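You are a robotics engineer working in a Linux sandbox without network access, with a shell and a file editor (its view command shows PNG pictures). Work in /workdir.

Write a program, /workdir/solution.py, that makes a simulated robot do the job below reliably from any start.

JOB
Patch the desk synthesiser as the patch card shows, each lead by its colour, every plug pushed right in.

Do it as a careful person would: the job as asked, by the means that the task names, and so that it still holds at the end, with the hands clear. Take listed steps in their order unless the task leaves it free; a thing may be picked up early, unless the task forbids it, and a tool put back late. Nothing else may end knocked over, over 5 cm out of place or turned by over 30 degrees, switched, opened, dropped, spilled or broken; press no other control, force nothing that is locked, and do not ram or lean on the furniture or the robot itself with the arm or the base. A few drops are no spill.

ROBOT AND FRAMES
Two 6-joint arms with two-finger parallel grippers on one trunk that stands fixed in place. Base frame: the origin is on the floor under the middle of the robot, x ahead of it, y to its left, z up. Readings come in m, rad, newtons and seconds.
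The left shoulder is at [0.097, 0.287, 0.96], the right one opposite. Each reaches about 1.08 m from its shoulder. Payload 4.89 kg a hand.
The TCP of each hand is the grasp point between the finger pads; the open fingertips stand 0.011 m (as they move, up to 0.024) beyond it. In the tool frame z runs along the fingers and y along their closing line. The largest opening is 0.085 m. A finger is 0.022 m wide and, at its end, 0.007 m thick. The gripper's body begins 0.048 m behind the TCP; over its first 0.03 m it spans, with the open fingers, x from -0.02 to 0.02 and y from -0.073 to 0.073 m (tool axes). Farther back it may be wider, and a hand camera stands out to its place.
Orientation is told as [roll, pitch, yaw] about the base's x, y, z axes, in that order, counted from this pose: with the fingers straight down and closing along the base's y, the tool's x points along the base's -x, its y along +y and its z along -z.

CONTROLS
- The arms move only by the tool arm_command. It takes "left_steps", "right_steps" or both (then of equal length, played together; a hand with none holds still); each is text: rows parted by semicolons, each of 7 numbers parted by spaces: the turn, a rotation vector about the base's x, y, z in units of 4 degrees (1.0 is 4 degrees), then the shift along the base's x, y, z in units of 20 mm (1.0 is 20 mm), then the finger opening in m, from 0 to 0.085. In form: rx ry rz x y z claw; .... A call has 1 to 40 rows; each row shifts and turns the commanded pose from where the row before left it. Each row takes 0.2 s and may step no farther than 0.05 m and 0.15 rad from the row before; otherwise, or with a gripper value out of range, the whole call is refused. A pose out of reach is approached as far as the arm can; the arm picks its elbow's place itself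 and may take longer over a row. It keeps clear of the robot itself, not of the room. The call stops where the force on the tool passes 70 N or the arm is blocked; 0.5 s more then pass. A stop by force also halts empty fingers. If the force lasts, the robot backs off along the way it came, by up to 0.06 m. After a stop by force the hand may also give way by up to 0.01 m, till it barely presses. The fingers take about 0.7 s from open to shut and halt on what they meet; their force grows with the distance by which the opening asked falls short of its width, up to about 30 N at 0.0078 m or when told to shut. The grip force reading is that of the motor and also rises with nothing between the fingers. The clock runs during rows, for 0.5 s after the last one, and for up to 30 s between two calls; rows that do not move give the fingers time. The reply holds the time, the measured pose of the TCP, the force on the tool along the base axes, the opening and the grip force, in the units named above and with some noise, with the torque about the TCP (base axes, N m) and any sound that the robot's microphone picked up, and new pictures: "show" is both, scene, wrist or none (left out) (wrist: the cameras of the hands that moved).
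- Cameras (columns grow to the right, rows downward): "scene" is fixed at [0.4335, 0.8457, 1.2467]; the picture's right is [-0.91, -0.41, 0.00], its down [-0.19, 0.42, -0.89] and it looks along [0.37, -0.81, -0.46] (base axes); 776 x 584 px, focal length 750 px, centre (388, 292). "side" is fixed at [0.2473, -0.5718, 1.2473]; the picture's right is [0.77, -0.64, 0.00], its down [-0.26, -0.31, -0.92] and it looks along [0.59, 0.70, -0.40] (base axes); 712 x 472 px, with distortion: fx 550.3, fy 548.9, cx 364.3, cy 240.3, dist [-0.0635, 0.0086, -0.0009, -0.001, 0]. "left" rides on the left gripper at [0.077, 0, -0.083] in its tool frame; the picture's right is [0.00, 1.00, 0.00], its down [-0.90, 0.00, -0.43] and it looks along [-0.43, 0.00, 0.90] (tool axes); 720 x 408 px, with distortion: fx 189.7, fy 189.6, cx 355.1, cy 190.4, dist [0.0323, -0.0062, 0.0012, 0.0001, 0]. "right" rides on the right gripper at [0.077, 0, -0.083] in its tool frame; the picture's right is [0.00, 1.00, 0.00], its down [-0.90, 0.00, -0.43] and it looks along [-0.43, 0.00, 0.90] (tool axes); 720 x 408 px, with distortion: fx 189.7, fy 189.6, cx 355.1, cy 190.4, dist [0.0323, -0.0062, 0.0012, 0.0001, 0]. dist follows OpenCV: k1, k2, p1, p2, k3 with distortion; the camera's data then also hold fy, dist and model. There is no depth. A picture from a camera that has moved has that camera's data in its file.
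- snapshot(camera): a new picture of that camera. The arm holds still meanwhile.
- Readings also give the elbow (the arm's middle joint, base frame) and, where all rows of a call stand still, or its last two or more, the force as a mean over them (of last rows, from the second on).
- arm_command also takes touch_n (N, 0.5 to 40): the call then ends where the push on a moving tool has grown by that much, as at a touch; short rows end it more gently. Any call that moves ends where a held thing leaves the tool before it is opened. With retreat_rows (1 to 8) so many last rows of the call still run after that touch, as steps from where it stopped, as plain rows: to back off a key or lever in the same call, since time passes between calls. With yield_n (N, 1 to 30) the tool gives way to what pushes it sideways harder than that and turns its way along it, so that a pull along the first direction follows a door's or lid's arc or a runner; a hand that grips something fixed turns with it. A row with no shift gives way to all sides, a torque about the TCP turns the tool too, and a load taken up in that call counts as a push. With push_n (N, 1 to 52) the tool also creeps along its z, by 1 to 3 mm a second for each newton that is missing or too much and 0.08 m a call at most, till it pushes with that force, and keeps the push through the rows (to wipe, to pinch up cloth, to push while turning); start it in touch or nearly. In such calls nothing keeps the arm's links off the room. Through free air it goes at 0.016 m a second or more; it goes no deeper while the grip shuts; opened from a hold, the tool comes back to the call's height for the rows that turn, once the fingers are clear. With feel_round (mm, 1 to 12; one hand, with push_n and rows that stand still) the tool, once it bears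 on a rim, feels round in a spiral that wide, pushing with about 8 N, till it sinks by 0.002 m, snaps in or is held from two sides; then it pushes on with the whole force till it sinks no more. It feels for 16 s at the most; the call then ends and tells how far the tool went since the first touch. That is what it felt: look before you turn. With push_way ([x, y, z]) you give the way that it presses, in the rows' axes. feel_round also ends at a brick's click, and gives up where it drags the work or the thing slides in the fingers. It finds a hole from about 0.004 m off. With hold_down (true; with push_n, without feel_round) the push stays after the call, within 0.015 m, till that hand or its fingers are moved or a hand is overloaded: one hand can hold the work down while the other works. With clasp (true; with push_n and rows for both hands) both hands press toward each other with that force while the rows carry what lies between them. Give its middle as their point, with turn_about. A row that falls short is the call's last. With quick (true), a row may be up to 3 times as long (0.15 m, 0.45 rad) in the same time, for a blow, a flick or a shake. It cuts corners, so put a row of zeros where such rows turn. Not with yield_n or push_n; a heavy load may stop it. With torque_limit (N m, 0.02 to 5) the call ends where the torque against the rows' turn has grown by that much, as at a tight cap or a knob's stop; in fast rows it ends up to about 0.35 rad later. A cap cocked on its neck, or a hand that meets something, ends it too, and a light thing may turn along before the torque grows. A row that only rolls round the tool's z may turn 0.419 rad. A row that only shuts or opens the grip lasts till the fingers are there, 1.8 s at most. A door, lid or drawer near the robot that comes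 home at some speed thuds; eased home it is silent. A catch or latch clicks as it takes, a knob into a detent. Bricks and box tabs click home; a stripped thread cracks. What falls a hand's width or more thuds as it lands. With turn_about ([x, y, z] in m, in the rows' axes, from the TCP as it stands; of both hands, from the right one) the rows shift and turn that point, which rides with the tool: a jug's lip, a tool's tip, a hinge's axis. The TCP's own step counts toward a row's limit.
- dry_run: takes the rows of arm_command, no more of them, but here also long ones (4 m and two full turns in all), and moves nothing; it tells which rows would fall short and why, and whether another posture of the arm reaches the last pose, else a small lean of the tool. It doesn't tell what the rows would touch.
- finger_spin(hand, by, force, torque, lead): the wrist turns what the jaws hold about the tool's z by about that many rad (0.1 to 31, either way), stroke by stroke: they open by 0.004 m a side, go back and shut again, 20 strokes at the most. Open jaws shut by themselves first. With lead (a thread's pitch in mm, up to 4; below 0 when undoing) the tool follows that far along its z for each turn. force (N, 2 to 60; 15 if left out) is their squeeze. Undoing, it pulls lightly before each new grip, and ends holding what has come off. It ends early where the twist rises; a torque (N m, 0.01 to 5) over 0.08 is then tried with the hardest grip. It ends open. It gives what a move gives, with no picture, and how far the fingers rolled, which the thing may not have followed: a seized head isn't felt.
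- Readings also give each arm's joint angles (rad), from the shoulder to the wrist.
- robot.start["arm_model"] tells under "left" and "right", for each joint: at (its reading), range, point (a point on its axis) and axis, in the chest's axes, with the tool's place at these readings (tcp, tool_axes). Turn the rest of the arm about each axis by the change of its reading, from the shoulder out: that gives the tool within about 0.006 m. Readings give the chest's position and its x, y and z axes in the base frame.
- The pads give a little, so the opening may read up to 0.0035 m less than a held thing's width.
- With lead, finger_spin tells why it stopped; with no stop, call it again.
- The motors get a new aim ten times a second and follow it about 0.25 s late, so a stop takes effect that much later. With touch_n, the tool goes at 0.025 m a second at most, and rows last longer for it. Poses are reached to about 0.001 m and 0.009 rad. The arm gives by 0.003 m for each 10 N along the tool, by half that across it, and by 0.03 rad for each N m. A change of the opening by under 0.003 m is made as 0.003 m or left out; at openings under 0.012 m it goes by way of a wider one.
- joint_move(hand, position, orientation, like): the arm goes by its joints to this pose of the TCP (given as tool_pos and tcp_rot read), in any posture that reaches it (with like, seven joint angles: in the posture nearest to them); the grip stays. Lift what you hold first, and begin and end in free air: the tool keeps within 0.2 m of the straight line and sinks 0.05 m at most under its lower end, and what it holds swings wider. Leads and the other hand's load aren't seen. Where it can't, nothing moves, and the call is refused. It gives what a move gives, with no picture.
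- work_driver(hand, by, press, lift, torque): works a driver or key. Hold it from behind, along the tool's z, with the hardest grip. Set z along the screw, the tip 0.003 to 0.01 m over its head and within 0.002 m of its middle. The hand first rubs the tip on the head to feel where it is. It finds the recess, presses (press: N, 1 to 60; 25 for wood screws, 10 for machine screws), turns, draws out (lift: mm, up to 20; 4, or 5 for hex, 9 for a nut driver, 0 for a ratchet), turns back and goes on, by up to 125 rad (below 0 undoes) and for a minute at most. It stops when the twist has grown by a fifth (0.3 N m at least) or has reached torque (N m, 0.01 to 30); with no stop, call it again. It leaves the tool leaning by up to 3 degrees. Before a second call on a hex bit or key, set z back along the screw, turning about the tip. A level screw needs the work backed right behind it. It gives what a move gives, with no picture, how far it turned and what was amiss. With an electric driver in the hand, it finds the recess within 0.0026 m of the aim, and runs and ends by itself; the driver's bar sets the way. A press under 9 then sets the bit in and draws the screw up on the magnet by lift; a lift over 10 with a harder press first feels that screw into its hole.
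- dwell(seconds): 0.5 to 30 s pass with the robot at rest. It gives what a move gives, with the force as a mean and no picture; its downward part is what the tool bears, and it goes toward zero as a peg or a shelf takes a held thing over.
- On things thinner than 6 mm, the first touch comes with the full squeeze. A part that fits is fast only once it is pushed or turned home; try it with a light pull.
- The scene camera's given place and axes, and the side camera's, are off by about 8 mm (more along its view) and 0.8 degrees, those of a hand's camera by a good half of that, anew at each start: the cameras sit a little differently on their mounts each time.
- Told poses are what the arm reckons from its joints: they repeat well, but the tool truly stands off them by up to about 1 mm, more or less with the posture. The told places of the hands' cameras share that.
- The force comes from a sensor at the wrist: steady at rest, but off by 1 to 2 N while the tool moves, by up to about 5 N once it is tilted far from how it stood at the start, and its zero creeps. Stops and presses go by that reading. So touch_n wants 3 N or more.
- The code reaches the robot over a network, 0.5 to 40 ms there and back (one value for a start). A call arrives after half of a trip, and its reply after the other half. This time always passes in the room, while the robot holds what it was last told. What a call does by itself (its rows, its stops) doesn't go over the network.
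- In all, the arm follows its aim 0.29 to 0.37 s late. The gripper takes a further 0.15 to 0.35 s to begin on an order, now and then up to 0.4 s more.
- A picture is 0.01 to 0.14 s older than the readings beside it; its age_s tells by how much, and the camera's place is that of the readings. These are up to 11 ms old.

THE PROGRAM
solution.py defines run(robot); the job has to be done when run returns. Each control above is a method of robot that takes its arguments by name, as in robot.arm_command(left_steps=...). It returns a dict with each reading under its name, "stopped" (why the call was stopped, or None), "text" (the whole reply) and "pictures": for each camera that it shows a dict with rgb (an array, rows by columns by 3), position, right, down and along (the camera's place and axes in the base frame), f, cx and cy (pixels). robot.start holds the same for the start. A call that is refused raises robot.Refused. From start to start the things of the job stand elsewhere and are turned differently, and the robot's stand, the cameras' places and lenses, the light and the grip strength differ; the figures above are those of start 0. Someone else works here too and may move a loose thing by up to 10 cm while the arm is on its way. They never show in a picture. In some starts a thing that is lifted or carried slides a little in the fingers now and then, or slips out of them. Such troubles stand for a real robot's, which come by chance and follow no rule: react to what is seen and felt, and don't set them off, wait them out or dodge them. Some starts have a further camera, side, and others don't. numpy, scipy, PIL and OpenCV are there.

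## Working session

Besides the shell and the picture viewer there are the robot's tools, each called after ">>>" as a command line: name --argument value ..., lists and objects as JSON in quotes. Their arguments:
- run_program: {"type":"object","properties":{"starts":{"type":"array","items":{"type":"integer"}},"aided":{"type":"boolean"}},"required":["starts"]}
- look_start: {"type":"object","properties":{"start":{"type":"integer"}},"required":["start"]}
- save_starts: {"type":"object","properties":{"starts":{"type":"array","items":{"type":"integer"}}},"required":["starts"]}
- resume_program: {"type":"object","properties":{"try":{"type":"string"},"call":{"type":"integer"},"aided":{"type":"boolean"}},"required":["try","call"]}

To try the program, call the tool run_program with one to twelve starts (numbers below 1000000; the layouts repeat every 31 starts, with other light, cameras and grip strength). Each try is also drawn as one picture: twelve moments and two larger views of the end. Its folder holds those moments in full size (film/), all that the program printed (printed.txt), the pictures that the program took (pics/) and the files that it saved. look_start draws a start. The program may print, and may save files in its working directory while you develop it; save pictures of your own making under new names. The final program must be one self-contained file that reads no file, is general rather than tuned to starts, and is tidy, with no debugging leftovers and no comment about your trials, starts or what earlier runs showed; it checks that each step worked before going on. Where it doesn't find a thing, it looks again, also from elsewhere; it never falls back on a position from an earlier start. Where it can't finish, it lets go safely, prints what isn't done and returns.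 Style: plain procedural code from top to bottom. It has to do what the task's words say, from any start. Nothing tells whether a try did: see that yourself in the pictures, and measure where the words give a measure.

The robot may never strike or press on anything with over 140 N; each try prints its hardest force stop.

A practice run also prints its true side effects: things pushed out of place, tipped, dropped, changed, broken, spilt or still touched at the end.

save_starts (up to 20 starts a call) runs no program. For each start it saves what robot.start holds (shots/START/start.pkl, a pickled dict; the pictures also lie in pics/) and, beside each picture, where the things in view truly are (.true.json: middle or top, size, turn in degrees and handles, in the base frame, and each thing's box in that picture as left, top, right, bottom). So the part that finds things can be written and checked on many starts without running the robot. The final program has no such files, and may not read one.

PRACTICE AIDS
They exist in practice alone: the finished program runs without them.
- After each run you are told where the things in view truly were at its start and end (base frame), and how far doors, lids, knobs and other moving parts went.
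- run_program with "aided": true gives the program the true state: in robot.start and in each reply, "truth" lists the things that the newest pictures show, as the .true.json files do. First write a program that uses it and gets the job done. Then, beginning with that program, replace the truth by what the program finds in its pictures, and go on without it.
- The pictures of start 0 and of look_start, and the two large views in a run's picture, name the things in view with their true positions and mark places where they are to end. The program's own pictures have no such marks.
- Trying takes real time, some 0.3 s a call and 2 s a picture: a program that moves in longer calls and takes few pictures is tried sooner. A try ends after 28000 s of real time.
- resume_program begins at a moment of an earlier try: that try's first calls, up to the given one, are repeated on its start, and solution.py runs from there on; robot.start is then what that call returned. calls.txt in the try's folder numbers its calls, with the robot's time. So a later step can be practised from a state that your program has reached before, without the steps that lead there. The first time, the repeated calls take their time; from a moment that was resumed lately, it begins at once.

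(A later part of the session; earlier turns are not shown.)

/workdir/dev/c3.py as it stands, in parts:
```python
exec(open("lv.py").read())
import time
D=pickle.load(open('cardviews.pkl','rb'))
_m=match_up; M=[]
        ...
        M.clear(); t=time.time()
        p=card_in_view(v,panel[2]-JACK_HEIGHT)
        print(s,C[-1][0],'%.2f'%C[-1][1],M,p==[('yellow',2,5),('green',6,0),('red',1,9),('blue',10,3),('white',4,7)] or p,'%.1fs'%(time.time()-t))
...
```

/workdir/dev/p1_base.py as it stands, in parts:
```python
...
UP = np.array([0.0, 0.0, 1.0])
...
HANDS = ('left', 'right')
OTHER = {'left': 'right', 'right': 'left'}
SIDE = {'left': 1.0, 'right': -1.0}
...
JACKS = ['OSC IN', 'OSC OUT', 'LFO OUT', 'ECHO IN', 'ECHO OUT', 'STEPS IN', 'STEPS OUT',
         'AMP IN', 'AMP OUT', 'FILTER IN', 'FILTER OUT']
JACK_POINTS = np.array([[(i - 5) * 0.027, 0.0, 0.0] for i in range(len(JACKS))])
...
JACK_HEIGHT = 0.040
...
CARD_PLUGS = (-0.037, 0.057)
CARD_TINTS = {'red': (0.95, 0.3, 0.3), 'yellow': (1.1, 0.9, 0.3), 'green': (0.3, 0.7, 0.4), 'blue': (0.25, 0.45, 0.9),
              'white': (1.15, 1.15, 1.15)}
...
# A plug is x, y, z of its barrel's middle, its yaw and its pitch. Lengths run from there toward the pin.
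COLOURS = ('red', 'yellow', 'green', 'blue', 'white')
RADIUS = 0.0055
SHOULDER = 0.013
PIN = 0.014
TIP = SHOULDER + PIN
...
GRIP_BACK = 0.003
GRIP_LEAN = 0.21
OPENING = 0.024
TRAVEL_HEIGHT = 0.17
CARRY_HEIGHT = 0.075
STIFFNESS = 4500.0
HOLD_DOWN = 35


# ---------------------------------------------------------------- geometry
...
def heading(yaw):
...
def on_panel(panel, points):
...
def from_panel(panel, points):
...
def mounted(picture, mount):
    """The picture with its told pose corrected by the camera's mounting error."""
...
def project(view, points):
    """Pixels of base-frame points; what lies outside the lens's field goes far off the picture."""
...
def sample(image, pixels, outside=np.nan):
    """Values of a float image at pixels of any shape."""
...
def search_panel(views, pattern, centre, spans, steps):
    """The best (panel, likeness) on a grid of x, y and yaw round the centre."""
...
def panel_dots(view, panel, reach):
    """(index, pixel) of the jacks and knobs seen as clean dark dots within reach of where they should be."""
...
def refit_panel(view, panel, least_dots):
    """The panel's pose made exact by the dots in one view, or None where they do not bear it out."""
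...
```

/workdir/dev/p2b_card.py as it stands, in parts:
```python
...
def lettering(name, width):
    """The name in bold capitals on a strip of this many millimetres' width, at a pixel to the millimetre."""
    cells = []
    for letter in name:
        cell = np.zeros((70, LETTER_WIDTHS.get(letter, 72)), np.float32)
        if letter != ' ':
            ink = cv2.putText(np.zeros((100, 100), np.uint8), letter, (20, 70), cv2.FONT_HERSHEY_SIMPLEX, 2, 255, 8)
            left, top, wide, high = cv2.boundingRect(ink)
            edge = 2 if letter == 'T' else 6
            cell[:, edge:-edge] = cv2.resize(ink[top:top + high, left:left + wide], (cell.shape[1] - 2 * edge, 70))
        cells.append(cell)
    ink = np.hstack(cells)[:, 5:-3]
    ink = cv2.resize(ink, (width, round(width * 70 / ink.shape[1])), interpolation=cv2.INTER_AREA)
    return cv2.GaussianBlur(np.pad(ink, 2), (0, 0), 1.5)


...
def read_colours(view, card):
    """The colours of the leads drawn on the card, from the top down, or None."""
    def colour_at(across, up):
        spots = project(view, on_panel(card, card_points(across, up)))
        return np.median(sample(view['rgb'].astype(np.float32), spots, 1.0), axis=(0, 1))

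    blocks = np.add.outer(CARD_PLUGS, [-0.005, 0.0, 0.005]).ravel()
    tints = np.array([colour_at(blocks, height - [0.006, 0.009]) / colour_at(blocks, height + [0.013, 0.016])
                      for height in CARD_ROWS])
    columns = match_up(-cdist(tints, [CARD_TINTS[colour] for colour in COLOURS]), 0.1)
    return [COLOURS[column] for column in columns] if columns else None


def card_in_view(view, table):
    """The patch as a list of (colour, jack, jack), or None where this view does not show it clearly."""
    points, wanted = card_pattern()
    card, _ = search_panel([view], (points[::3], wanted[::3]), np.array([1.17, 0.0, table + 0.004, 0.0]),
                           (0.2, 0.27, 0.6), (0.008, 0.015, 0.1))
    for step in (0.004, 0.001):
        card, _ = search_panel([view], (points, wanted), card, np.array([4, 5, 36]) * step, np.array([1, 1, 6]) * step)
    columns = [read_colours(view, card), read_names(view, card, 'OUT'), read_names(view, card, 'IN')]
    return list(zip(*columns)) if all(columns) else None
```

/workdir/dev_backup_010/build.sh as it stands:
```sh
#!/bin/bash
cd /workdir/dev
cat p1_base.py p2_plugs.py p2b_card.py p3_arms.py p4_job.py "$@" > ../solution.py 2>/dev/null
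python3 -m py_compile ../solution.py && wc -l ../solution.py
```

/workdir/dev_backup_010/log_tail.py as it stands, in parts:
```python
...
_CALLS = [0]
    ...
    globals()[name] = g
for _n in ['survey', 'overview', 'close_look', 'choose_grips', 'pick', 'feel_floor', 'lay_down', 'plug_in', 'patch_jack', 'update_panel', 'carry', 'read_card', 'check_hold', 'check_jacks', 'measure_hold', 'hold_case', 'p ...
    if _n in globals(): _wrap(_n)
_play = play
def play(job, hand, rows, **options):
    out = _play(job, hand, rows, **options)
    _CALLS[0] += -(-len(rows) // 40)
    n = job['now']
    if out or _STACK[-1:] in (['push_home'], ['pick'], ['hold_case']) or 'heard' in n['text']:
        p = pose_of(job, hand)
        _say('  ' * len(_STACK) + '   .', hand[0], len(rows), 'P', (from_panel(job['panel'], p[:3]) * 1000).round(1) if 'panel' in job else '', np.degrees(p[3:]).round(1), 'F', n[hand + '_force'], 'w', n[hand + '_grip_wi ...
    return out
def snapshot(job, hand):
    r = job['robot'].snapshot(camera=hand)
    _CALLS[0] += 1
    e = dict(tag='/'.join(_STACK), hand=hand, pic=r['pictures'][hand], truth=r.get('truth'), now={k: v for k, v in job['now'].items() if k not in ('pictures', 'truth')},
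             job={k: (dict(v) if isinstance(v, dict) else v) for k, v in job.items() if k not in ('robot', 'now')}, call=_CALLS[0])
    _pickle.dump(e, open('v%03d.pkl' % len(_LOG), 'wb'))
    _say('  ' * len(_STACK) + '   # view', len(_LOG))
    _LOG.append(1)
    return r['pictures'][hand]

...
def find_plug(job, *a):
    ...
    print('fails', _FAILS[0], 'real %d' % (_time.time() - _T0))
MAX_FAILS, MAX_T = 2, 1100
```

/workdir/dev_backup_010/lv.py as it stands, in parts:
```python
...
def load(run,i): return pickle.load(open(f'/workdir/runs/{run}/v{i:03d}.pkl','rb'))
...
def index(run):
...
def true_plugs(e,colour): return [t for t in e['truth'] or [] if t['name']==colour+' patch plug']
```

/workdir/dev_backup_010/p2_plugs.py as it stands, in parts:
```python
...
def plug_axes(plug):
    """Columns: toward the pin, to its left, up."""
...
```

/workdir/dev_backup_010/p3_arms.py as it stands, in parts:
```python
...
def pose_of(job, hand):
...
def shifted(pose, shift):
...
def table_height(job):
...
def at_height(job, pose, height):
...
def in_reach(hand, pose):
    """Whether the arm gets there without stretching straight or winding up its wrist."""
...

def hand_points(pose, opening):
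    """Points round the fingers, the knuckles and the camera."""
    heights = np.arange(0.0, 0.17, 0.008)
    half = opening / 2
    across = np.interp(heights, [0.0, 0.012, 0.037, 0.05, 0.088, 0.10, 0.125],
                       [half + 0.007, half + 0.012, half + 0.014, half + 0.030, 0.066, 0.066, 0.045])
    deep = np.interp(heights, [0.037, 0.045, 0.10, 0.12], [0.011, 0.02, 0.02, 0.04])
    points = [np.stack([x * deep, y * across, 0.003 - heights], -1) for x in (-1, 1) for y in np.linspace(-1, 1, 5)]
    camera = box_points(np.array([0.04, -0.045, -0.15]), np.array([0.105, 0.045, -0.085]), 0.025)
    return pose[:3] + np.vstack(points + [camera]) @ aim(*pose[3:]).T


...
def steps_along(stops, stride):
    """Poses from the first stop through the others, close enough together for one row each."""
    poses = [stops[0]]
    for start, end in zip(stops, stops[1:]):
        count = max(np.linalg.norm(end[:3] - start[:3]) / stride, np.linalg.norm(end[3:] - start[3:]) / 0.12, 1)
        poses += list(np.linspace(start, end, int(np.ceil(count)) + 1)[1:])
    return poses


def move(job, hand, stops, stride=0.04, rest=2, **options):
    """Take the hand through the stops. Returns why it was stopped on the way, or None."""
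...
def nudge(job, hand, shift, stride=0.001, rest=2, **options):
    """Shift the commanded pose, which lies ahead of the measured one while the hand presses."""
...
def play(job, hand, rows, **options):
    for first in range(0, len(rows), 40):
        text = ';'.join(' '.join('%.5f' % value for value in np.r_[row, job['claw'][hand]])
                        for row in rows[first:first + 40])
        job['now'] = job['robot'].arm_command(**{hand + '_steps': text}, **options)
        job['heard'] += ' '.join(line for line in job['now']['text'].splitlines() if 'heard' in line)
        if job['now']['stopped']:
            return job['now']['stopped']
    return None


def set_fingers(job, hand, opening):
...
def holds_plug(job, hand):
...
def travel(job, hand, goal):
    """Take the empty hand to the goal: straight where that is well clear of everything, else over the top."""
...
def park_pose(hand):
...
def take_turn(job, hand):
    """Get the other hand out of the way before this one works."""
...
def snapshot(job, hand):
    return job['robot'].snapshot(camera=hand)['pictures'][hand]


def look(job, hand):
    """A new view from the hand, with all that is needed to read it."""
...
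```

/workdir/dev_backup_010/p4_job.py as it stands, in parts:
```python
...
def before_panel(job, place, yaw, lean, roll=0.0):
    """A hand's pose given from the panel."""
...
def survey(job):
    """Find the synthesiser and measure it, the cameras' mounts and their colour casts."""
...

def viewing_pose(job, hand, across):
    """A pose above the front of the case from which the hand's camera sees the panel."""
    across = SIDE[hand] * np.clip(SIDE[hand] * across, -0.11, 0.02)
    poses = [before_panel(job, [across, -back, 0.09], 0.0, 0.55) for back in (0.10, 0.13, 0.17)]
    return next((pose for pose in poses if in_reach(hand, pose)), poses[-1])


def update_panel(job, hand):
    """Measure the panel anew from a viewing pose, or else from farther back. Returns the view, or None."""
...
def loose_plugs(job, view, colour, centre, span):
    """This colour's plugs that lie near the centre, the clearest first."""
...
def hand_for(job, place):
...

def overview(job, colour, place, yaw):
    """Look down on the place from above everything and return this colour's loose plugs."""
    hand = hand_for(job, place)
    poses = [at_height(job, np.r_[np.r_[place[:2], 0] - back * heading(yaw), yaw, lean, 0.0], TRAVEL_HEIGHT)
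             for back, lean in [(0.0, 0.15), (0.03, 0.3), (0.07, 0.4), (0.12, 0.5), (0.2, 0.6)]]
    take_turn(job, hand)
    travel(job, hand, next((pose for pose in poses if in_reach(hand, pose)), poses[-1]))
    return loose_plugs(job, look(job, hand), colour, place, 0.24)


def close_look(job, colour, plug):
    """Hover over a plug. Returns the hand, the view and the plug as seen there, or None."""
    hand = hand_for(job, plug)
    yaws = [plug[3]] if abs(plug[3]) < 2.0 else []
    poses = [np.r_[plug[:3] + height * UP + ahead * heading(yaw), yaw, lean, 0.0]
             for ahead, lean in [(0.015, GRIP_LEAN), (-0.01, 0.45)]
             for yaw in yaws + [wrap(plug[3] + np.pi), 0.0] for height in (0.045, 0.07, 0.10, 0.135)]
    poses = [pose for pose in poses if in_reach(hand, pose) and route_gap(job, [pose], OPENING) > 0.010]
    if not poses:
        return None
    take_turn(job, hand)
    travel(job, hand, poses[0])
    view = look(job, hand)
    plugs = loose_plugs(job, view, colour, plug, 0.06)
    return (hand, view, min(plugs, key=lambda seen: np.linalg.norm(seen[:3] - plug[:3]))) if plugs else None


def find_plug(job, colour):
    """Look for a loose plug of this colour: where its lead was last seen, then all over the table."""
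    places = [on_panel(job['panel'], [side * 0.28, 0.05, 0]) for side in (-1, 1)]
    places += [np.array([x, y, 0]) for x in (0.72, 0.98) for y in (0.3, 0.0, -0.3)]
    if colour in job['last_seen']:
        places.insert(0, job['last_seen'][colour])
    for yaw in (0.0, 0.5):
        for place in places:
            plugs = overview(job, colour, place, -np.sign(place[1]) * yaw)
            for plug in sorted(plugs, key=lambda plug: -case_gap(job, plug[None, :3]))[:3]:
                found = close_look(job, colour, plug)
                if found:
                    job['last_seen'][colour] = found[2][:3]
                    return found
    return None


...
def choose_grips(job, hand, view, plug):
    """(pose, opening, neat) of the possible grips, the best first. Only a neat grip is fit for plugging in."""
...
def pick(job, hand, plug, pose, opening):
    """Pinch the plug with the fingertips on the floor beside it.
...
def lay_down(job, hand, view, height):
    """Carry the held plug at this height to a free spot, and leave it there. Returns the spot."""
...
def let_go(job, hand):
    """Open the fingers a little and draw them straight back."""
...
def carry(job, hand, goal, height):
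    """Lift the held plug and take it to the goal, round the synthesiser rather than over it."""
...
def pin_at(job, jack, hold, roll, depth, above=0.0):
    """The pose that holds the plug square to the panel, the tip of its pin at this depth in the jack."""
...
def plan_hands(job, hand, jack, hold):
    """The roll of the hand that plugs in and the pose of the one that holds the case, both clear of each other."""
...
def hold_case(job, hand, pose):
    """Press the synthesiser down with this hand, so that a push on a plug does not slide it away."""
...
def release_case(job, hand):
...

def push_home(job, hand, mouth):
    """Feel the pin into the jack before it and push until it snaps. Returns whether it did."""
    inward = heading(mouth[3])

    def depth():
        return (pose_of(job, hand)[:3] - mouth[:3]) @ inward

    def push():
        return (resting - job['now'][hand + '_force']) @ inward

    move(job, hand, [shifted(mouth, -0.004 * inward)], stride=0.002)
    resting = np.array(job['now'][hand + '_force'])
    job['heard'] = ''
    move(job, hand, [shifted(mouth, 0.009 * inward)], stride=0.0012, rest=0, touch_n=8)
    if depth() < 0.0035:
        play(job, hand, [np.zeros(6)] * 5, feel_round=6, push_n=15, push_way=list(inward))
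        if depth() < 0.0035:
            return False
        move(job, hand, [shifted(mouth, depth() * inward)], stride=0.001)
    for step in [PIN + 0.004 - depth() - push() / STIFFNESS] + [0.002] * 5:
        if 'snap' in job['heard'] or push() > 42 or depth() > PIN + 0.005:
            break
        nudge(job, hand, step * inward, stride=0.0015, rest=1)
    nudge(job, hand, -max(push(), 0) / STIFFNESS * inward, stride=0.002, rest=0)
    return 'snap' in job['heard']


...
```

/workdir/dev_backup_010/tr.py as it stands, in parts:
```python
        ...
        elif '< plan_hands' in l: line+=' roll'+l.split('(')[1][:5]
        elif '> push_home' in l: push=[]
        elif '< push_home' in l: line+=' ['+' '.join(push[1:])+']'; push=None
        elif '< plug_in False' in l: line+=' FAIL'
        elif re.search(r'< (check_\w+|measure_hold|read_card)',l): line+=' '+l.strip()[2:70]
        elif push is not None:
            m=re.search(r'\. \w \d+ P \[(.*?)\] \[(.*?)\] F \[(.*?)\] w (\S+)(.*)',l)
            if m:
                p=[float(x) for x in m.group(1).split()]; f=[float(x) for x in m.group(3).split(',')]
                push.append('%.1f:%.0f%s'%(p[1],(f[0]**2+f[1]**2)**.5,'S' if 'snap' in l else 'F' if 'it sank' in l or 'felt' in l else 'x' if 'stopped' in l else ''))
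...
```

```bash
cd /workdir/dev && cat > h3.py <<'E'
exec(open("lv.py").read())
def held_profile(job, hand, view, hold):
    pose = pose_of(job, hand)
    axes = plug_axes(np.r_[pose[:4], pose[4] - hold['lean']])
    along = np.arange(-0.008, 0.0241, 0.0005)
    spots = np.stack(np.meshgrid(along + hold['reach'] - TIP, [-0.003, 0.003], [hold['rise'] + 0.0046]), -1)[:, :, 0]
    rgb = sample(view['rgb'].astype(np.float32) / view['cast'], project(view, pose[:3] + spots @ axes.T)).mean(axis=0)
    steps = [np.linalg.norm(rgb[i - 5:i].mean(axis=0) - rgb[i:i + 5].mean(axis=0)) for i in range(5, len(along) - 4)]
    barrel = np.median(rgb[:24], axis=0)
    return along[5 + np.argmax(steps)] - SHOULDER, max(steps), barrel/barrel.sum(), barrel.mean(), axes, pose
for run in sys.argv[1:]:
  n=len(glob.glob(f'/workdir/runs/{run}/v*.pkl')); idx={i:nm for i,nm,_ in index(run)}
  for i in range(n):
    e=load(run,i)
    if e['tag'].endswith('plug_in/update_panel'):
        job=dict(e['job'],now=e['now']); h=e['hand']
        v=mounted(e['pic'],job['mounts'][h]); v['cast']=job['casts'][h]
        hold={'reach':0.030,'rise':-0.0008,'lean':0.21}
        off,st,ch,br,axes,pose=held_profile(job,h,v,hold)
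        tp=true_plugs(e,idx[i][0]); tr=''
        if tp:
            t=min(tp,key=lambda t:np.linalg.norm(t['centre']-pose[:3])); tr=((t['centre']-pose[:3])@axes*1000).round(1),t['tilt'],round(90-np.degrees(pose[4]-0.21))
        print(i,idx[i],h[0],'%.1f %.0f'%(off*1000,st),ch.round(2),'%.0f'%br,tr)
E
python3 h3.py 010_start0 009_start0 2>&1 | head -60
```

```text
12 ('blue', 3) l 0.0 44 [0.22 0.3  0.48] 59 (array([ 4.3, -0. , -0.4]), 109, 71)
13 ('blue', 3) l 2.0 31 [0.23 0.3  0.48] 60 (array([ 5.1, -0.1, -0.7]), 110, 71)
20 ('blue', 10) l 1.0 38 [0.22 0.3  0.49] 61 (array([ 4.9, -0.5, -1. ]), 110, 70)
21 ('blue', 10) l 3.0 25 [0.22 0.3  0.49] 63 (array([ 4.7,  0.5, -1.1]), 110, 70)
26 ('white', 7) r 0.0 97 [0.37 0.34 0.29] 99 (array([ 3.6,  0.4, -1. ]), 109, 71)
27 ('white', 7) r 0.0 87 [0.37 0.34 0.29] 97 (array([ 3.3,  0.6, -0.5]), 109, 71)
32 ('white', 4) r -0.5 91 [0.36 0.33 0.31] 115 (array([ 3.2,  0.8, -0.3]), 109, 70)
33 ('white', 4) r -0.5 101 [0.36 0.33 0.31] 117 (array([ 3.3,  0. , -0.2]), 109, 70)
38 ('yellow', 2) l 2.0 55 [0.48 0.39 0.13] 93 (array([ 5.6,  0.1, -0.9]), 110, 70)
39 ('yellow', 2) l 1.5 47 [0.48 0.39 0.13] 93 (array([ 5.6,  0.4, -0.7]), 110, 70)
44 ('yellow', 5) l 0.5 75 [0.48 0.39 0.13] 97 (array([ 5.1, -0.2, -0.2]), 110, 70)
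45 ('yellow', 5) l 1.5 48 [0.48 0.39 0.13] 91 (array([ 5.4,  0.3, -1.1]), 110, 70)
50 ('green', 6) r 3.0 22 [0.31 0.43 0.26] 55 (array([ 5.3,  0.4, -0.1]), 110, 70)
51 ('green', 6) r 3.0 24 [0.31 0.44 0.26] 49 (array([ 4.8,  0.7, -0.9]), 109, 71)
56 ('green', 0) r 2.5 32 [0.29 0.45 0.26] 52 (array([ 4.9,  0.8, -0.6]), 109, 71)
57 ('green', 0) r 2.5 26 [0.29 0.45 0.26] 51 (array([ 4.9, -0.1, -0.7]), 109, 70)
64 ('red', 1) l -0.5 46 [0.59 0.22 0.19] 61 (array([ 4.3,  0.3, -1.1]), 110, 70)
65 ('red', 1) l 0.0 29 [0.59 0.22 0.19] 60 (array([ 4.3, -0.4, -0.7]), 110, 70)
70 ('red', 9) l -0.5 43 [0.58 0.22 0.2 ] 59 (array([ 4.7, -0.6, -0.6]), 109, 71)
71 ('red', 9) l 0.5 30 [0.58 0.23 0.19] 64 (array([ 4.9, -0.5, -0.5]), 109, 71)
```

```bash
cd /workdir/dev && python3 - <<'E'
s=open('p1_base.py').read()
old=s[s.index("CARD_TINTS ="):s.index("LETTER_WIDTHS")]
s=s.replace(old,"")
s=s.replace("COLOURS = ('red', 'yellow', 'green', 'blue', 'white')\n",
"""COLOURS = ('red', 'yellow', 'green', 'blue', 'white')
TINTS = np.array([(0.95, 0.32, 0.3), (1.1, 0.9, 0.3), (0.36, 0.7, 0.39), (0.3, 0.46, 0.86), (1.18, 1.15, 1.1)])
""")
open('p1_base.py','w').write(s)

s=open('p2b_card.py').read()
s=s.replace("-cdist(tints, [CARD_TINTS[colour] for colour in COLOURS])","-cdist(tints, TINTS)")
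s=s.replace("def card_in_view(view, table):","def card_in_view(view, guess):")
s=s.replace("""    card, _ = search_panel([view], (points[::3], wanted[::3]), np.array([1.17, 0.0, table + 0.004, 0.0]),
                           (0.2, 0.27, 0.6), (0.008, 0.015, 0.1))
""","""    card, _ = search_panel([view], (points[::3], wanted[::3]), guess, (0.2, 0.27, 0.6), (0.008, 0.015, 0.1))
""")
open('p2b_card.py','w').write(s)

s=open('p3_arms.py').read()
s=s.replace("np.linalg.norm(end[3:] - start[3:]) / 0.12","np.linalg.norm(end[3:] - start[3:]) / 0.11")
s=s.replace("""        job['heard'] += ' '.join(line for line in job['now']['text'].splitlines() if 'heard' in line)
""","""        listen(job, job['now'])
""")
s=s.replace("""def play(job, hand, rows, **options):
""","""def listen(job, reply):
    \"\"\"Note a plug snapping home or popping out.\"\"\"
    sounds = ' '.join(line for line in reply['text'].splitlines() if 'heard' in line)
    job['heard'] |= {sound for sound in ('snap', 'pop') if sound in sounds}


def play(job, hand, rows, **options):
""")
s=s.replace("""    return job['robot'].snapshot(camera=hand)['pictures'][hand]
""","""    reply = job['robot'].snapshot(camera=hand)
    listen(job, reply)
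    return reply['pictures'][hand]
""")
open('p3_arms.py','w').write(s)

s=open('p4_job.py').read()
s=s.replace('''def viewing_pose(job, hand, across):''','''def read_card(job):
    """Look at the card from above the synthesiser. Returns its patch, or None."""
    x, y = job['panel'][:2]
    guess = np.array([x + 0.32, y, table_height(job) + 0.004, 0.0])
    for hand in HANDS[::-1]:
        take_turn(job, hand)
        for ahead, aside, height, yaw, lean in [(0.10, 0.03, 0.31, -0.09, 0.75), (0.04, 0.10, 0.34, -0.3, 0.85),
                                                (0.0, 0.12, 0.34, 0.1, 0.9)]:
            poses = [at_height(job, np.array([x + ahead - back, y + SIDE[hand] * aside, 0, SIDE[hand] * yaw, lean, 0]),
                               height) for back in np.arange(0.0, 0.3, 0.01)]
            job['claw'][hand] = WIDE_OPEN
            travel(job, hand, first_in_reach(hand, poses))
            job['claw'][hand] = OPENING
            patch = card_in_view(mounted(snapshot(job, hand), job['mounts'][hand]), guess)
            if patch:
                return patch
    return None


def viewing_pose(job, hand, across):''')
s=s.replace("""    poses = [before_panel(job, [across, -back, 0.09], 0.0, 0.55) for back in (0.10, 0.13, 0.17)]
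    return next((pose for pose in poses if in_reach(hand, pose)), poses[-1])
""","""    return first_in_reach(hand, [before_panel(job, [across, -back, 0.09], 0.0, 0.55) for back in (0.10, 0.13, 0.17)])
""")
old=s[s.index("def overview("):s.index("def close_look(")]
s=s.replace(old,'''def overview(job, place, yaw):
    """A view down on the place from above everything."""
    hand = hand_for(job, place)
    poses = [at_height(job, np.r_[np.r_[place[:2], 0] - back * heading(yaw), yaw, lean, 0.0], TRAVEL_HEIGHT)
             for back, lean in [(0.0, 0.15), (0.03, 0.3), (0.07, 0.4), (0.12, 0.5), (0.2, 0.6)]]
    take_turn(job, hand)
    travel(job, hand, first_in_reach(hand, poses))
    return look(job, hand)


def beside_case(job):
    return [on_panel(job['panel'], [side * 0.28, 0.05, 0]) for side in (1, -1)]


''')
s=s.replace("""    places = [on_panel(job['panel'], [side * 0.28, 0.05, 0]) for side in (-1, 1)]
    places += [np.array([x, y, 0]) for x in (0.72, 0.98) for y in (0.3, 0.0, -0.3)]
""","""    places = beside_case(job) + [np.array([x, y, 0]) for x in (0.72, 0.98) for y in (0.3, 0.0, -0.3)]
""")
s=s.replace("""            plugs = overview(job, colour, place, -np.sign(place[1]) * yaw)
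""","""            plugs = loose_plugs(job, overview(job, place, -np.sign(place[1]) * yaw), colour, place, 0.24)
""")
i=s.index("def push_home(")
s=s[:i]+'''def depth_past(job, hand, mouth):
    return (pose_of(job, hand)[:3] - mouth[:3]) @ heading(mouth[3])


def push_on(job, hand, mouth, resting, home):
    """Push the plug toward the depth where it should be home, giving way to side loads. Returns whether it snapped."""
    def load():
        force = job['now'][hand + '_force'] - resting
        return -force @ inward, force - (force @ inward) * inward

    inward = heading(mouth[3])
    for _ in range(10):
        depth, (push, aside) = depth_past(job, hand, mouth), load()
        if 'snap' in job['heard'] or push > HARDEST_PUSH or depth > home + 0.003:
            break
        step = np.clip(home + 0.004 - depth - push / STIFFNESS, 0.002, 0.006)
        nudge(job, hand, step * inward + np.clip(0.6 * aside / STIFFNESS, -0.001, 0.001), stride=0.0015, rest=1)
    nudge(job, hand, -max(load()[0], 0) / STIFFNESS * inward, stride=0.002, rest=0)
    return 'snap' in job['heard']


def push_from_behind(job, hand, mouth):
    """Close the fingers round the boot of a plug in the jack, and push on the rear of its barrel."""
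    inward = heading(mouth[3])
    mouth = shifted(mouth, -0.001 * UP)
    home = PIN + GRIP_BACK - SHOULDER - FINGER_WIDTH / 2
    set_fingers(job, hand, 0.016)
    move(job, hand, [shifted(mouth, (home - PIN + 0.001) * inward)], stride=0.004, rest=0)
    set_fingers(job, hand, 0.006)
    resting = np.array(job['now'][hand + '_force'])
    move(job, hand, [shifted(mouth, home * inward)], stride=0.002, rest=0, touch_n=8)
    return push_on(job, hand, mouth, resting, home)


def push_home(job, hand, mouth):
    """Feel the pin into the jack before it and push until it snaps. Returns whether it did."""
    inward = heading(mouth[3])
    move(job, hand, [shifted(mouth, -0.004 * inward)], stride=0.002)
    if np.linalg.norm(pose_of(job, hand)[:3] - mouth[:3]) > 0.008:
        return False
    resting = np.array(job['now'][hand + '_force'])
    job['heard'].discard('snap')
    move(job, hand, [shifted(mouth, 0.009 * inward)], stride=0.0012, rest=0, touch_n=8)
    if depth_past(job, hand, mouth) < 0.0035:
        play(job, hand, [np.zeros(6)] * 5, feel_round=6, push_n=15, push_way=list(inward))
        if depth_past(job, hand, mouth) < 0.0035:
            return False
        mouth = np.r_[pose_of(job, hand)[:3] - depth_past(job, hand, mouth) * inward, mouth[3:]]
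        move(job, hand, [shifted(mouth, depth_past(job, hand, mouth) * inward)], stride=0.001)
    return push_on(job, hand, mouth, resting, PIN) or push_from_behind(job, hand, mouth)


def held_colour(job, hand, view, hold):
    """The colour of the barrel between the fingers."""
    pose = pose_of(job, hand)
    spots = np.array(list(product(np.arange(-0.005, 0.008, 0.001), (-0.003, 0.003), [hold['rise'] + 0.0046])))
    points = pose[:3] + spots @ plug_axes(np.r_[pose[:4], pose[4] - hold['lean']]).T
    tint = np.median(sample(view['rgb'].astype(np.float32) / view['cast'], project(view, points)), axis=0) + 1
    return COLOURS[np.argmin(np.linalg.norm(TINTS / TINTS.sum(axis=1, keepdims=True) - tint / tint.sum(), axis=1))]


def steady_case(job, hand, jack, hold):
    """From a viewing pose, have the other hand hold the case. Returns this hand's roll and last view, or None."""
    for _ in range(3):
        if update_panel(job, hand) is None:
            return None
        planned = job['panel']
        roll, holder = plan_hands(job, hand, jack, hold)
        if holder is None:
            return None
        view = update_panel(job, hand) if hold_case(job, OTHER[hand], holder) else None
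        if view and np.linalg.norm(job['panel'][:3] - planned[:3]) < 0.02:
            return roll, view
        release_case(job, OTHER[hand])
    return None


def plug_in(job, hand, colour, jack, hold):
    """Carry the held plug to the jack and push it home. Returns whether it went in."""
    carry(job, hand, viewing_pose(job, hand, JACK_POINTS[jack, 0]), CARRY_HEIGHT)
    ready = holds_plug(job, hand) and steady_case(job, hand, jack, hold)
    if not ready or not holds_plug(job, hand) or held_colour(job, hand, ready[1], hold) != colour:
        return False
    roll = ready[0]
    approach = [(-0.04, 0.04), (-0.012, 0.014), (-0.006, 0.0)]
    move(job, hand, [pin_at(job, jack, hold, roll, *place) for place in approach], stride=0.02)
    panel = refit_panel(look(job, hand), job['panel'], 3)
    job['panel'] = job['panel'] if panel is None else panel
    return holds_plug(job, hand) and push_home(job, hand, pin_at(job, jack, hold, roll, 0.0))


def back_off(job, hand):
    """Take both hands from the case, this one to where it has a view of the panel."""
    pose = pose_of(job, hand)
    across, back, up = from_panel(job['panel'], pose[:3])
    stops = [before_panel(job, [across, -0.07, max(up, 0.045)], 0.0, GRIP_LEAN, pose[5])] if back > -0.07 else []
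    move(job, hand, stops + [viewing_pose(job, hand, across)], stride=0.025)
    release_case(job, OTHER[hand])


def check_jacks(job, hand):
    """From a viewing pose, look whether jacks that should hold a plug stand empty, and note those."""
    view = update_panel(job, hand)
    empty = [index for index, _ in panel_dots(view, job['panel'], 0.002) if index in job['taken']] if view else []
    for jack in empty:
        del job['taken'][jack]
        job['heard'].discard('pop')


def put_back(job, hand, colour, jack):
    """After a try that failed, draw the plug from the jack and lay it down."""
    if holds_plug(job, hand):
        nudge(job, hand, -0.02 * heading(job['panel'][3]), stride=0.004)
    else:
        let_go(job, hand)
    back_off(job, hand)
    if holds_plug(job, hand):
        move(job, hand, [before_panel(job, [JACK_POINTS[jack, 0], -0.09, 0.05], 0.0, GRIP_LEAN)], stride=0.02)
        job['last_seen'][colour] = lay_down(job, hand, look(job, hand), CARRY_HEIGHT)[:3]


def patch_jack(job, colour, jack):
    """Put a loose plug of this colour into the jack."""
    misses = 0
    for _ in range(8):
        found = find_plug(job, colour)
        if not found:
            return
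        hand, view, plug = found
        grips = choose_grips(job, hand, view, plug)
        if not grips:
            continue
        pose, opening, neat = grips[misses % len(grips)]
        rise = pick(job, hand, plug, pose, opening)
        if not holds_plug(job, hand):
            misses += 1
            let_go(job, hand)
            continue
        misses = 0
        if not neat or rise is None:
            job['last_seen'][colour] = lay_down(job, hand, view, 0.035)[:3]
            continue
        hold = {'reach': TIP + GRIP_BACK, 'rise': rise, 'lean': pose_of(job, hand)[4]}
        if plug_in(job, hand, colour, jack, hold):
            let_go(job, hand)
            job['taken'][jack] = colour
            back_off(job, hand)
            check_jacks(job, hand)
            return
        put_back(job, hand, colour, jack)


def press_again(job, jack):
    """Push once more on the plug in this jack. Returns whether it snapped, and so had been out."""
    hand = hand_for(job, on_panel(job['panel'], JACK_POINTS[jack]))
    hold = {'reach': TIP + GRIP_BACK, 'rise': 0.0, 'lean': GRIP_LEAN}
    take_turn(job, hand)
    job['claw'][hand] = 0.018
    travel(job, hand, viewing_pose(job, hand, JACK_POINTS[jack, 0]))
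    ready = steady_case(job, hand, jack, hold)
    job['heard'].discard('snap')
    if ready:
        above = [pin_at(job, jack, hold, ready[0], *place) for place in [(-0.03, 0.05), (0.006, 0.02), (0.006, 0.0)]]
        move(job, hand, above[:2], stride=0.02)
        if not move(job, hand, above[2:], stride=0.004, touch_n=6):
            push_from_behind(job, hand, pin_at(job, jack, hold, ready[0], 0.0))
        let_go(job, hand)
    back_off(job, hand)
    return 'snap' in job['heard']


# ---------------------------------------------------------------- the job

def order_of_work(job, patch):
    """(colour, jack) of all plugs: the leads that lie nearest to the case first, and of each the nearer jack."""
    for place in beside_case(job):
        view = overview(job, place, 0.0)
        for colour in COLOURS:
            for plug in loose_plugs(job, view, colour, place, 0.24)[:1]:
                job['last_seen'][colour] = plug[:3]
    across = {colour: from_panel(job['panel'], place)[0] for colour, place in job['last_seen'].items()}
    return [(colour, jack) for colour, *jacks in sorted(patch, key=lambda lead: abs(across.get(lead[0], 1.0)))
            for jack in sorted(jacks, key=lambda jack: abs(JACK_POINTS[jack, 0] - across.get(colour, 0.0)))]


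def patch_all(job, work):
    """Plug in what is missing, and look the panel over, till all is in."""
    for _ in range(3):
        for colour, jack in work:
            if jack not in job['taken']:
                patch_jack(job, colour, jack)
        for hand in HANDS:
            take_turn(job, hand)
            travel(job, hand, viewing_pose(job, hand, -SIDE[hand] * 0.07))
            check_jacks(job, hand)
        if 'pop' in job['heard']:
            job['heard'].discard('pop')
            any(press_again(job, jack) for jack in reversed(job['taken']))
        if len(job['taken']) == len(work):
            return


def run(robot):
    job = {'robot': robot, 'now': robot.start, 'claw': {hand: OPENING for hand in HANDS}, 'heard': set(),
           'taken': {}, 'last_seen': {}}
    if not survey(job):
        print('Nothing is patched: the synthesiser was not found.')
        return
    patch = read_card(job)
    if not patch:
        print('Nothing is patched: the patch card could not be read.')
        return
    work = order_of_work(job, patch)
    try:
        patch_all(job, work)
    except robot.Refused as refusal:
        print('A move was refused:', refusal)
    for hand in HANDS:
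        if holds_plug(job, hand):
            lay_down(job, hand, look(job, hand), CARRY_HEIGHT)
        travel(job, hand, park_pose(hand))
    for colour, jack in work:
        print('%s %s lead in %s' % ('Done:' if jack in job['taken'] else 'Not done:', colour, JACKS[jack]))
'''
open('p4_job.py','w').write(s)

s=open('p3_arms.py').read()
s=s.replace('''def hand_points(pose, opening):''','''def first_in_reach(hand, poses):
    return next((pose for pose in poses if in_reach(hand, pose)), poses[-1])


def hand_points(pose, opening):''')
open('p3_arms.py','w').write(s)
s=open('p1_base.py').read()
s=s.replace("OPENING = 0.024\n","FINGER_WIDTH = 0.022\nOPENING = 0.024\nWIDE_OPEN = 0.085\n")
s=s.replace("HOLD_DOWN = 35\n","HOLD_DOWN = 35\nHARDEST_PUSH = 45\n")
open('p1_base.py','w').write(s)

s=open('log_tail.py').read()
s=s.replace("'check_hold', 'check_jacks', 'measure_hold', ","'held_colour', 'check_jacks', 'measure_hold', 'order_of_work', 'loose_plugs', 'push_from_behind', 'press_again', 'put_back', ")
s=s.replace("(['push_home'], ['pick'], ['hold_case'])","(['push_home'], ['pick'], ['hold_case'], ['push_from_behind'])")
s=s.replace("    _CALLS[0] += 1\n    e =","    listen(job, r)\n    _CALLS[0] += 1\n    e =")
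s=s.replace("job={k: (dict(v) if isinstance(v, dict) else v)","job={k: (v.copy() if isinstance(v, (dict, set)) else v)")
s=s.replace("MAX_FAILS, MAX_T = 2, 1100","MAX_FAILS, MAX_T = 3, 1200")
open('log_tail.py','w').write(s)
s=open('c3.py').read()
s=s.replace("card_in_view(v,panel[2]-JACK_HEIGHT)","card_in_view(v,np.array([panel[0]+0.32,panel[1],panel[2]-JACK_HEIGHT+0.004,0]))")
open('c3.py','w').write(s)
E
python3 c3.py | awk '{print $(NF-4),$(NF-3),$(NF-2),$(NF-1)}' | sort | uniq | tr '\n' ';' | cut -c1-1400; ./build.sh log_tail.py
```

```text
['-0.14/0.39', '0.88/0.29', '0.91/0.34'] True;['-0.16/0.37', '0.88/0.27', '0.85/0.33'] True;['-0.17/0.36', '0.90/0.30', '0.89/0.32'] True;['-0.18/0.38', '0.86/0.25', '0.85/0.33'] True;['-0.18/0.38', '0.88/0.26', '0.87/0.35'] True;['-0.19/0.35', '0.83/0.22', '0.89/0.31'] True;['-0.19/0.37', '0.89/0.28', '0.83/0.29'] True;['-0.20/0.38', '0.89/0.23', '0.89/0.34'] True;['-0.21/0.37', '0.88/0.29', '0.90/0.35'] True;['-0.21/0.37', '0.89/0.28', '0.88/0.31'] True;['-0.23/0.35', '0.87/0.22', '0.87/0.32'] True;['-0.23/0.39', '0.90/0.29', '0.88/0.34'] True;['-0.23/0.40', '0.89/0.27', '0.89/0.33'] True;['-0.24/0.38', '0.90/0.28', '0.86/0.31'] True;['-0.25/0.31', '0.67/0.14', '0.81/0.26'] True;['-0.26/0.39', '0.88/0.24', '0.85/0.31'] True;['-0.26/0.40', '0.88/0.26', '0.85/0.30'] True;['-0.27/0.36', '0.83/0.25', '0.87/0.34'] True;['-0.28/0.41', '0.86/0.23', '0.90/0.33'] True;['-0.29/0.38', '0.89/0.25', '0.87/0.32'] True;['-0.31/0.36', '0.87/0.27', '0.84/0.31'] True;['-0.31/0.37', '0.80/0.22', '0.86/0.28'] True;['-0.31/0.41', '0.87/0.22', '0.87/0.33'] True;['-0.32/0.37', '0.90/0.26', '0.89/0.33'] True;
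1310 ../solution.py
```

```bash
cd /workdir/dev && python3 - <<'E'
s=open('p4_job.py').read()
s=s.replace('''    """Close the fingers round the boot of a plug in the jack, and push on the rear of its barrel."""''',
'''    """Close the fingers round the boot of a plug in the jack and push on its barrel. Returns whether it is home."""''')
s=s.replace('''    return push_on(job, hand, mouth, resting, home)


def push_home(job, hand, mouth):
    """Feel the pin into the jack before it and push until it snaps. Returns whether it did."""''','''    return push_on(job, hand, mouth, resting, home) or abs(depth_past(job, hand, mouth) - home) < 0.001


def push_home(job, hand, mouth):
    """Feel the pin into the jack before it and push. Returns 'home', 'part way', or None where it did not enter."""''')
s=s.replace('''> 0.008:
        return False
    resting''','''> 0.008:
        return None
    resting''')
s=s.replace('''< 0.0035:
            return False
        mouth =''','''< 0.0035:
            return None
        mouth =''')
s=s.replace("    return push_on(job, hand, mouth, resting, PIN) or push_from_behind(job, hand, mouth)\n",
"    return 'home' if push_on(job, hand, mouth, resting, PIN) or push_from_behind(job, hand, mouth) else 'part way'\n")
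s=s.replace('''    """Carry the held plug to the jack and push it home. Returns whether it went in."""''','''    """Carry the held plug to the jack and push it in. Returns how far it went, as push_home does."""''')
s=s.replace('''ready[1], hold) != colour:
        return False''','''ready[1], hold) != colour:
        return None''')
s=s.replace("    return holds_plug(job, hand) and push_home(job, hand, pin_at(job, jack, hold, roll, 0.0))\n",
"    return push_home(job, hand, pin_at(job, jack, hold, roll, 0.0)) if holds_plug(job, hand) else None\n")
s=s.replace('''    for jack in empty:
        del job['taken'][jack]
        job['heard'].discard('pop')
''','''    for jack in empty:
        del job['taken'][jack]
    if 'pop' in job['heard'] and not empty:
        job['unsure'] |= set(job['taken'])
    job['unsure'] -= set(empty)
    job['heard'].discard('pop')
''')
s=s.replace('''    """From a viewing pose, look whether jacks that should hold a plug stand empty, and note those."""''',
'''    """From a viewing pose, note the jacks that have lost their plug. A pop with none empty casts doubt on all."""''')
old=s[s.index("        if plug_in(job, hand, colour, jack, hold):"):s.index("def press_again")]
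s=s.replace(old,'''        reached = plug_in(job, hand, colour, jack, hold)
        if not reached:
            put_back(job, hand, colour, jack)
            continue
        let_go(job, hand)
        job['taken'][jack] = colour
        if reached != 'home':
            job['unsure'].add(jack)
        back_off(job, hand)
        check_jacks(job, hand)
        if jack in job['taken']:
            return


''')
old=s[s.index("def press_again"):s.index("# ---------------------------------------------------------------- the job")]
s=s.replace(old,'''def press_again(job, jack):
    """Push once more on the plug in this jack. Returns whether it is home."""
    hand = hand_for(job, on_panel(job['panel'], JACK_POINTS[jack]))
    hold = {'reach': TIP + GRIP_BACK, 'rise': 0.0, 'lean': GRIP_LEAN}
    take_turn(job, hand)
    job['claw'][hand] = 0.018
    travel(job, hand, viewing_pose(job, hand, JACK_POINTS[jack, 0]))
    ready = steady_case(job, hand, jack, hold)
    home = False
    if ready:
        stops = [pin_at(job, jack, hold, ready[0], *place) for place in [(-0.03, 0.05), (0.006, 0.02), (0.006, 0.0)]]
        move(job, hand, stops[:2], stride=0.02)
        job['heard'].discard('snap')
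        if not move(job, hand, stops[2:], stride=0.004, touch_n=6):
            home = push_from_behind(job, hand, pin_at(job, jack, hold, ready[0], 0.0))
        let_go(job, hand)
    back_off(job, hand)
    return home


''')
s=s.replace('''        if 'pop' in job['heard']:
            job['heard'].discard('pop')
            any(press_again(job, jack) for jack in reversed(job['taken']))
        if len(job['taken']) == len(work):
''','''        job['unsure'] = {jack for jack in sorted(job['unsure']) if not press_again(job, jack)}
        if len(job['taken']) == len(work) and not job['unsure']:
''')
s=s.replace("'taken': {}, 'last_seen': {}}","'taken': {}, 'unsure': set(), 'last_seen': {}}")
s=s.replace('''        print('%s %s lead in %s' % ('Done:' if jack in job['taken'] else 'Not done:', colour, JACKS[jack]))
''','''        if jack not in job['taken'] or jack in job['unsure']:
            print('Not done: the %s lead is not pushed home in %s.' % (colour, JACKS[jack]))
''')
open('p4_job.py','w').write(s)
E
cat > force_behind.py <<'E'

_push_on = push_on
_FB = [0]
def push_on(job, hand, mouth, resting, home):
    if home == PIN:
        _FB[0] += 1
        if _FB[0] % 5 != 0:
            extra = (0.0, 0.002, 0.004, 0.001)[_FB[0] % 4]
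            if extra: nudge(job, hand, extra * heading(mouth[3]), stride=0.0015, rest=1)
            push = (resting - job['now'][hand + '_force']) @ heading(mouth[3])
            nudge(job, hand, -max(push, 0) / STIFFNESS * heading(mouth[3]), stride=0.002, rest=0)
            return 'snap' in job['heard']
    return _push_on(job, hand, mouth, resting, home)
_patch_all = patch_all
def patch_all(job, work):
    _patch_all(job, work)
    for jack in (5, 10):
        press_again(job, jack)
E
python3 - <<'E'
s=open('/workdir/dev/tr.py').read()
s=s.replace("elif '< plug_in False' in l","elif '< plug_in None' in l or '< plug_in False' in l")
s=s.replace("        elif '> push_home' in l: push=[]\n","        elif '> push_home' in l: push=[]\n        elif '> push_from_behind' in l:\n            if push is None: push=['']\n            push.append('B')\n        elif '> press_again' in l: print(line); line='again '+l.split()[2]\n        elif '< press_again' in l: line+=' ['+' '.join(push or [])+'] '+l.split()[2]; push=None\n        elif '< held_colour' in l: pass\n")
s=s.replace("(check_\\w+|measure_hold|read_card)","(measure_hold)")
open('/workdir/dev/tr.py','w').write(s)
E
./build.sh log_tail.py force_behind.py; python3 -m pyflakes ../solution.py 2>/dev/null | head
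```

```text
1336 ../solution.py
```

>>> run_program --starts '[54,47]' --aided true

```text
start 54: the program ran to its end; ended at 1150 s after 623 calls; force stops 0; side effects: none; picture: runs/012_start54/film.png
truly, at the start (base frame, m): yellow patch lead middle [0.78, 0.308, 0.747]; yellow patch plug middle [0.91, 0.328, 0.75], turned -88.0 degrees; yellow patch plug middle [0.911, 0.297, 0.75], turned -88.0 degrees; green patch lead middle [0.754, -0.338, 0.747]; green patch plug middle [0.879, -0.299, 0.75], turned -79.0 degrees; green patch plug middle [0.885, -0.33, 0.75], turned -79.0 degrees; red patch lead middle [0.778, 0.37, 0.747]; red patch plug middle [0.908, 0.39, 0.75], turned -88.0 degrees; red patch plug middle [0.909, 0.359, 0.75], turned -88.0 degrees; blue patch lead middle [0.782, 0.247, 0.747]; blue patch plug middle [0.912, 0.266, 0.75], turned -88.0 degrees; blue patch plug middle [0.913, 0.235, 0.75], turned -88.0 degrees; white patch lead middle [0.738, -0.256, 0.747]; white patch plug middle [0.864, -0.216, 0.75], turned -79.0 degrees; white patch plug middle [0.869, -0.247, 0.75], turned -79.0 degrees; left lead tray middle [0.807, 0.309, 0.745], turned -88.0 degrees
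truly, at the end (base frame, m): yellow patch lead middle [0.706, -0.024, 0.766]; yellow patch plug middle [0.8, 0.059, 0.78], turned -63.0 degrees; yellow patch plug middle [0.837, -0.013, 0.78], turned -63.0 degrees; green patch lead middle [0.713, -0.016, 0.765]; green patch plug middle [0.776, 0.107, 0.78], turned -65.0 degrees; green patch plug middle [0.849, -0.037, 0.78], turned -63.0 degrees; red patch lead middle [0.749, -0.055, 0.767]; red patch plug middle [0.788, 0.083, 0.78], turned -63.0 degrees; red patch plug middle [0.885, -0.109, 0.78], turned -63.0 degrees; blue patch lead middle [0.759, -0.097, 0.777]; blue patch plug middle [0.812, 0.035, 0.78], turned -63.0 degrees; blue patch plug middle [0.898, -0.133, 0.78], turned 117.0 degrees; white patch lead middle [0.73, -0.06, 0.757]; white patch plug middle [0.824, 0.011, 0.78], turned -63.0 degrees; white patch plug middle [0.861, -0.061, 0.78], turned -64.0 degrees; right lead tray middle [0.772, -0.292, 0.745], turned -79.0 degrees
fails 1 real 2635

start 47: the program ran to its end; ended at 909 s after 472 calls; force stops 0; side effects: none; picture: runs/012_start47/film.png
truly, at the start (base frame, m): yellow patch lead middle [0.77, 0.324, 0.747]; yellow patch plug middle [0.9, 0.342, 0.75], turned -89.0 degrees; yellow patch plug middle [0.901, 0.311, 0.75], turned -89.0 degrees; green patch lead middle [0.747, -0.331, 0.747]; green patch plug middle [0.877, -0.308, 0.75], turned -87.0 degrees; green patch plug middle [0.878, -0.339, 0.75], turned -87.0 degrees; red patch lead middle [0.77, 0.386, 0.747]; red patch plug middle [0.899, 0.404, 0.75], turned -89.0 degrees; red patch plug middle [0.9, 0.373, 0.75], turned -89.0 degrees; blue patch lead middle [0.771, 0.263, 0.747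]; blue patch plug middle [0.901, 0.28, 0.75], turned -89.0 degrees; blue patch plug middle [0.902, 0.249, 0.75], turned -89.0 degrees; white patch lead middle [0.743, -0.247, 0.747]; white patch plug middle [0.872, -0.225, 0.75], turned -87.0 degrees; white patch plug middle [0.874, -0.256, 0.75], turned -87.0 degrees; right lead tray middle [0.771, -0.288, 0.745], turned -87.0 degrees
truly, at the end (base frame, m): yellow patch lead middle [0.677, 0.082, 0.761]; yellow patch plug middle [0.801, 0.11, 0.78], turned -94.0 degrees; yellow patch plug middle [0.796, 0.03, 0.78], turned -94.0 degrees; green patch lead middle [0.687, 0.084, 0.769]; green patch plug middle [0.805, 0.164, 0.78], turned 88.0 degrees; green patch plug middle [0.794, 0.003, 0.78], turned -94.0 degrees; red patch lead middle [0.699, 0.035, 0.772]; red patch plug middle [0.803, 0.137, 0.78], turned -93.0 degrees; red patch plug middle [0.788, -0.078, 0.78], turned 86.0 degrees; blue patch lead middle [0.692, -0.004, 0.76]; blue patch plug middle [0.799, 0.083, 0.78], turned -93.0 degrees; blue patch plug middle [0.786, -0.105, 0.78], turned -94.0 degrees; white patch lead middle [0.675, 0.032, 0.761]; white patch plug middle [0.797, 0.056, 0.78], turned -95.0 degrees; white patch plug middle [0.792, -0.024, 0.78], turned -94.0 degrees; right lead tray middle [0.771, -0.288, 0.745], turned -87.0 degrees
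fails 0 real 2055
```

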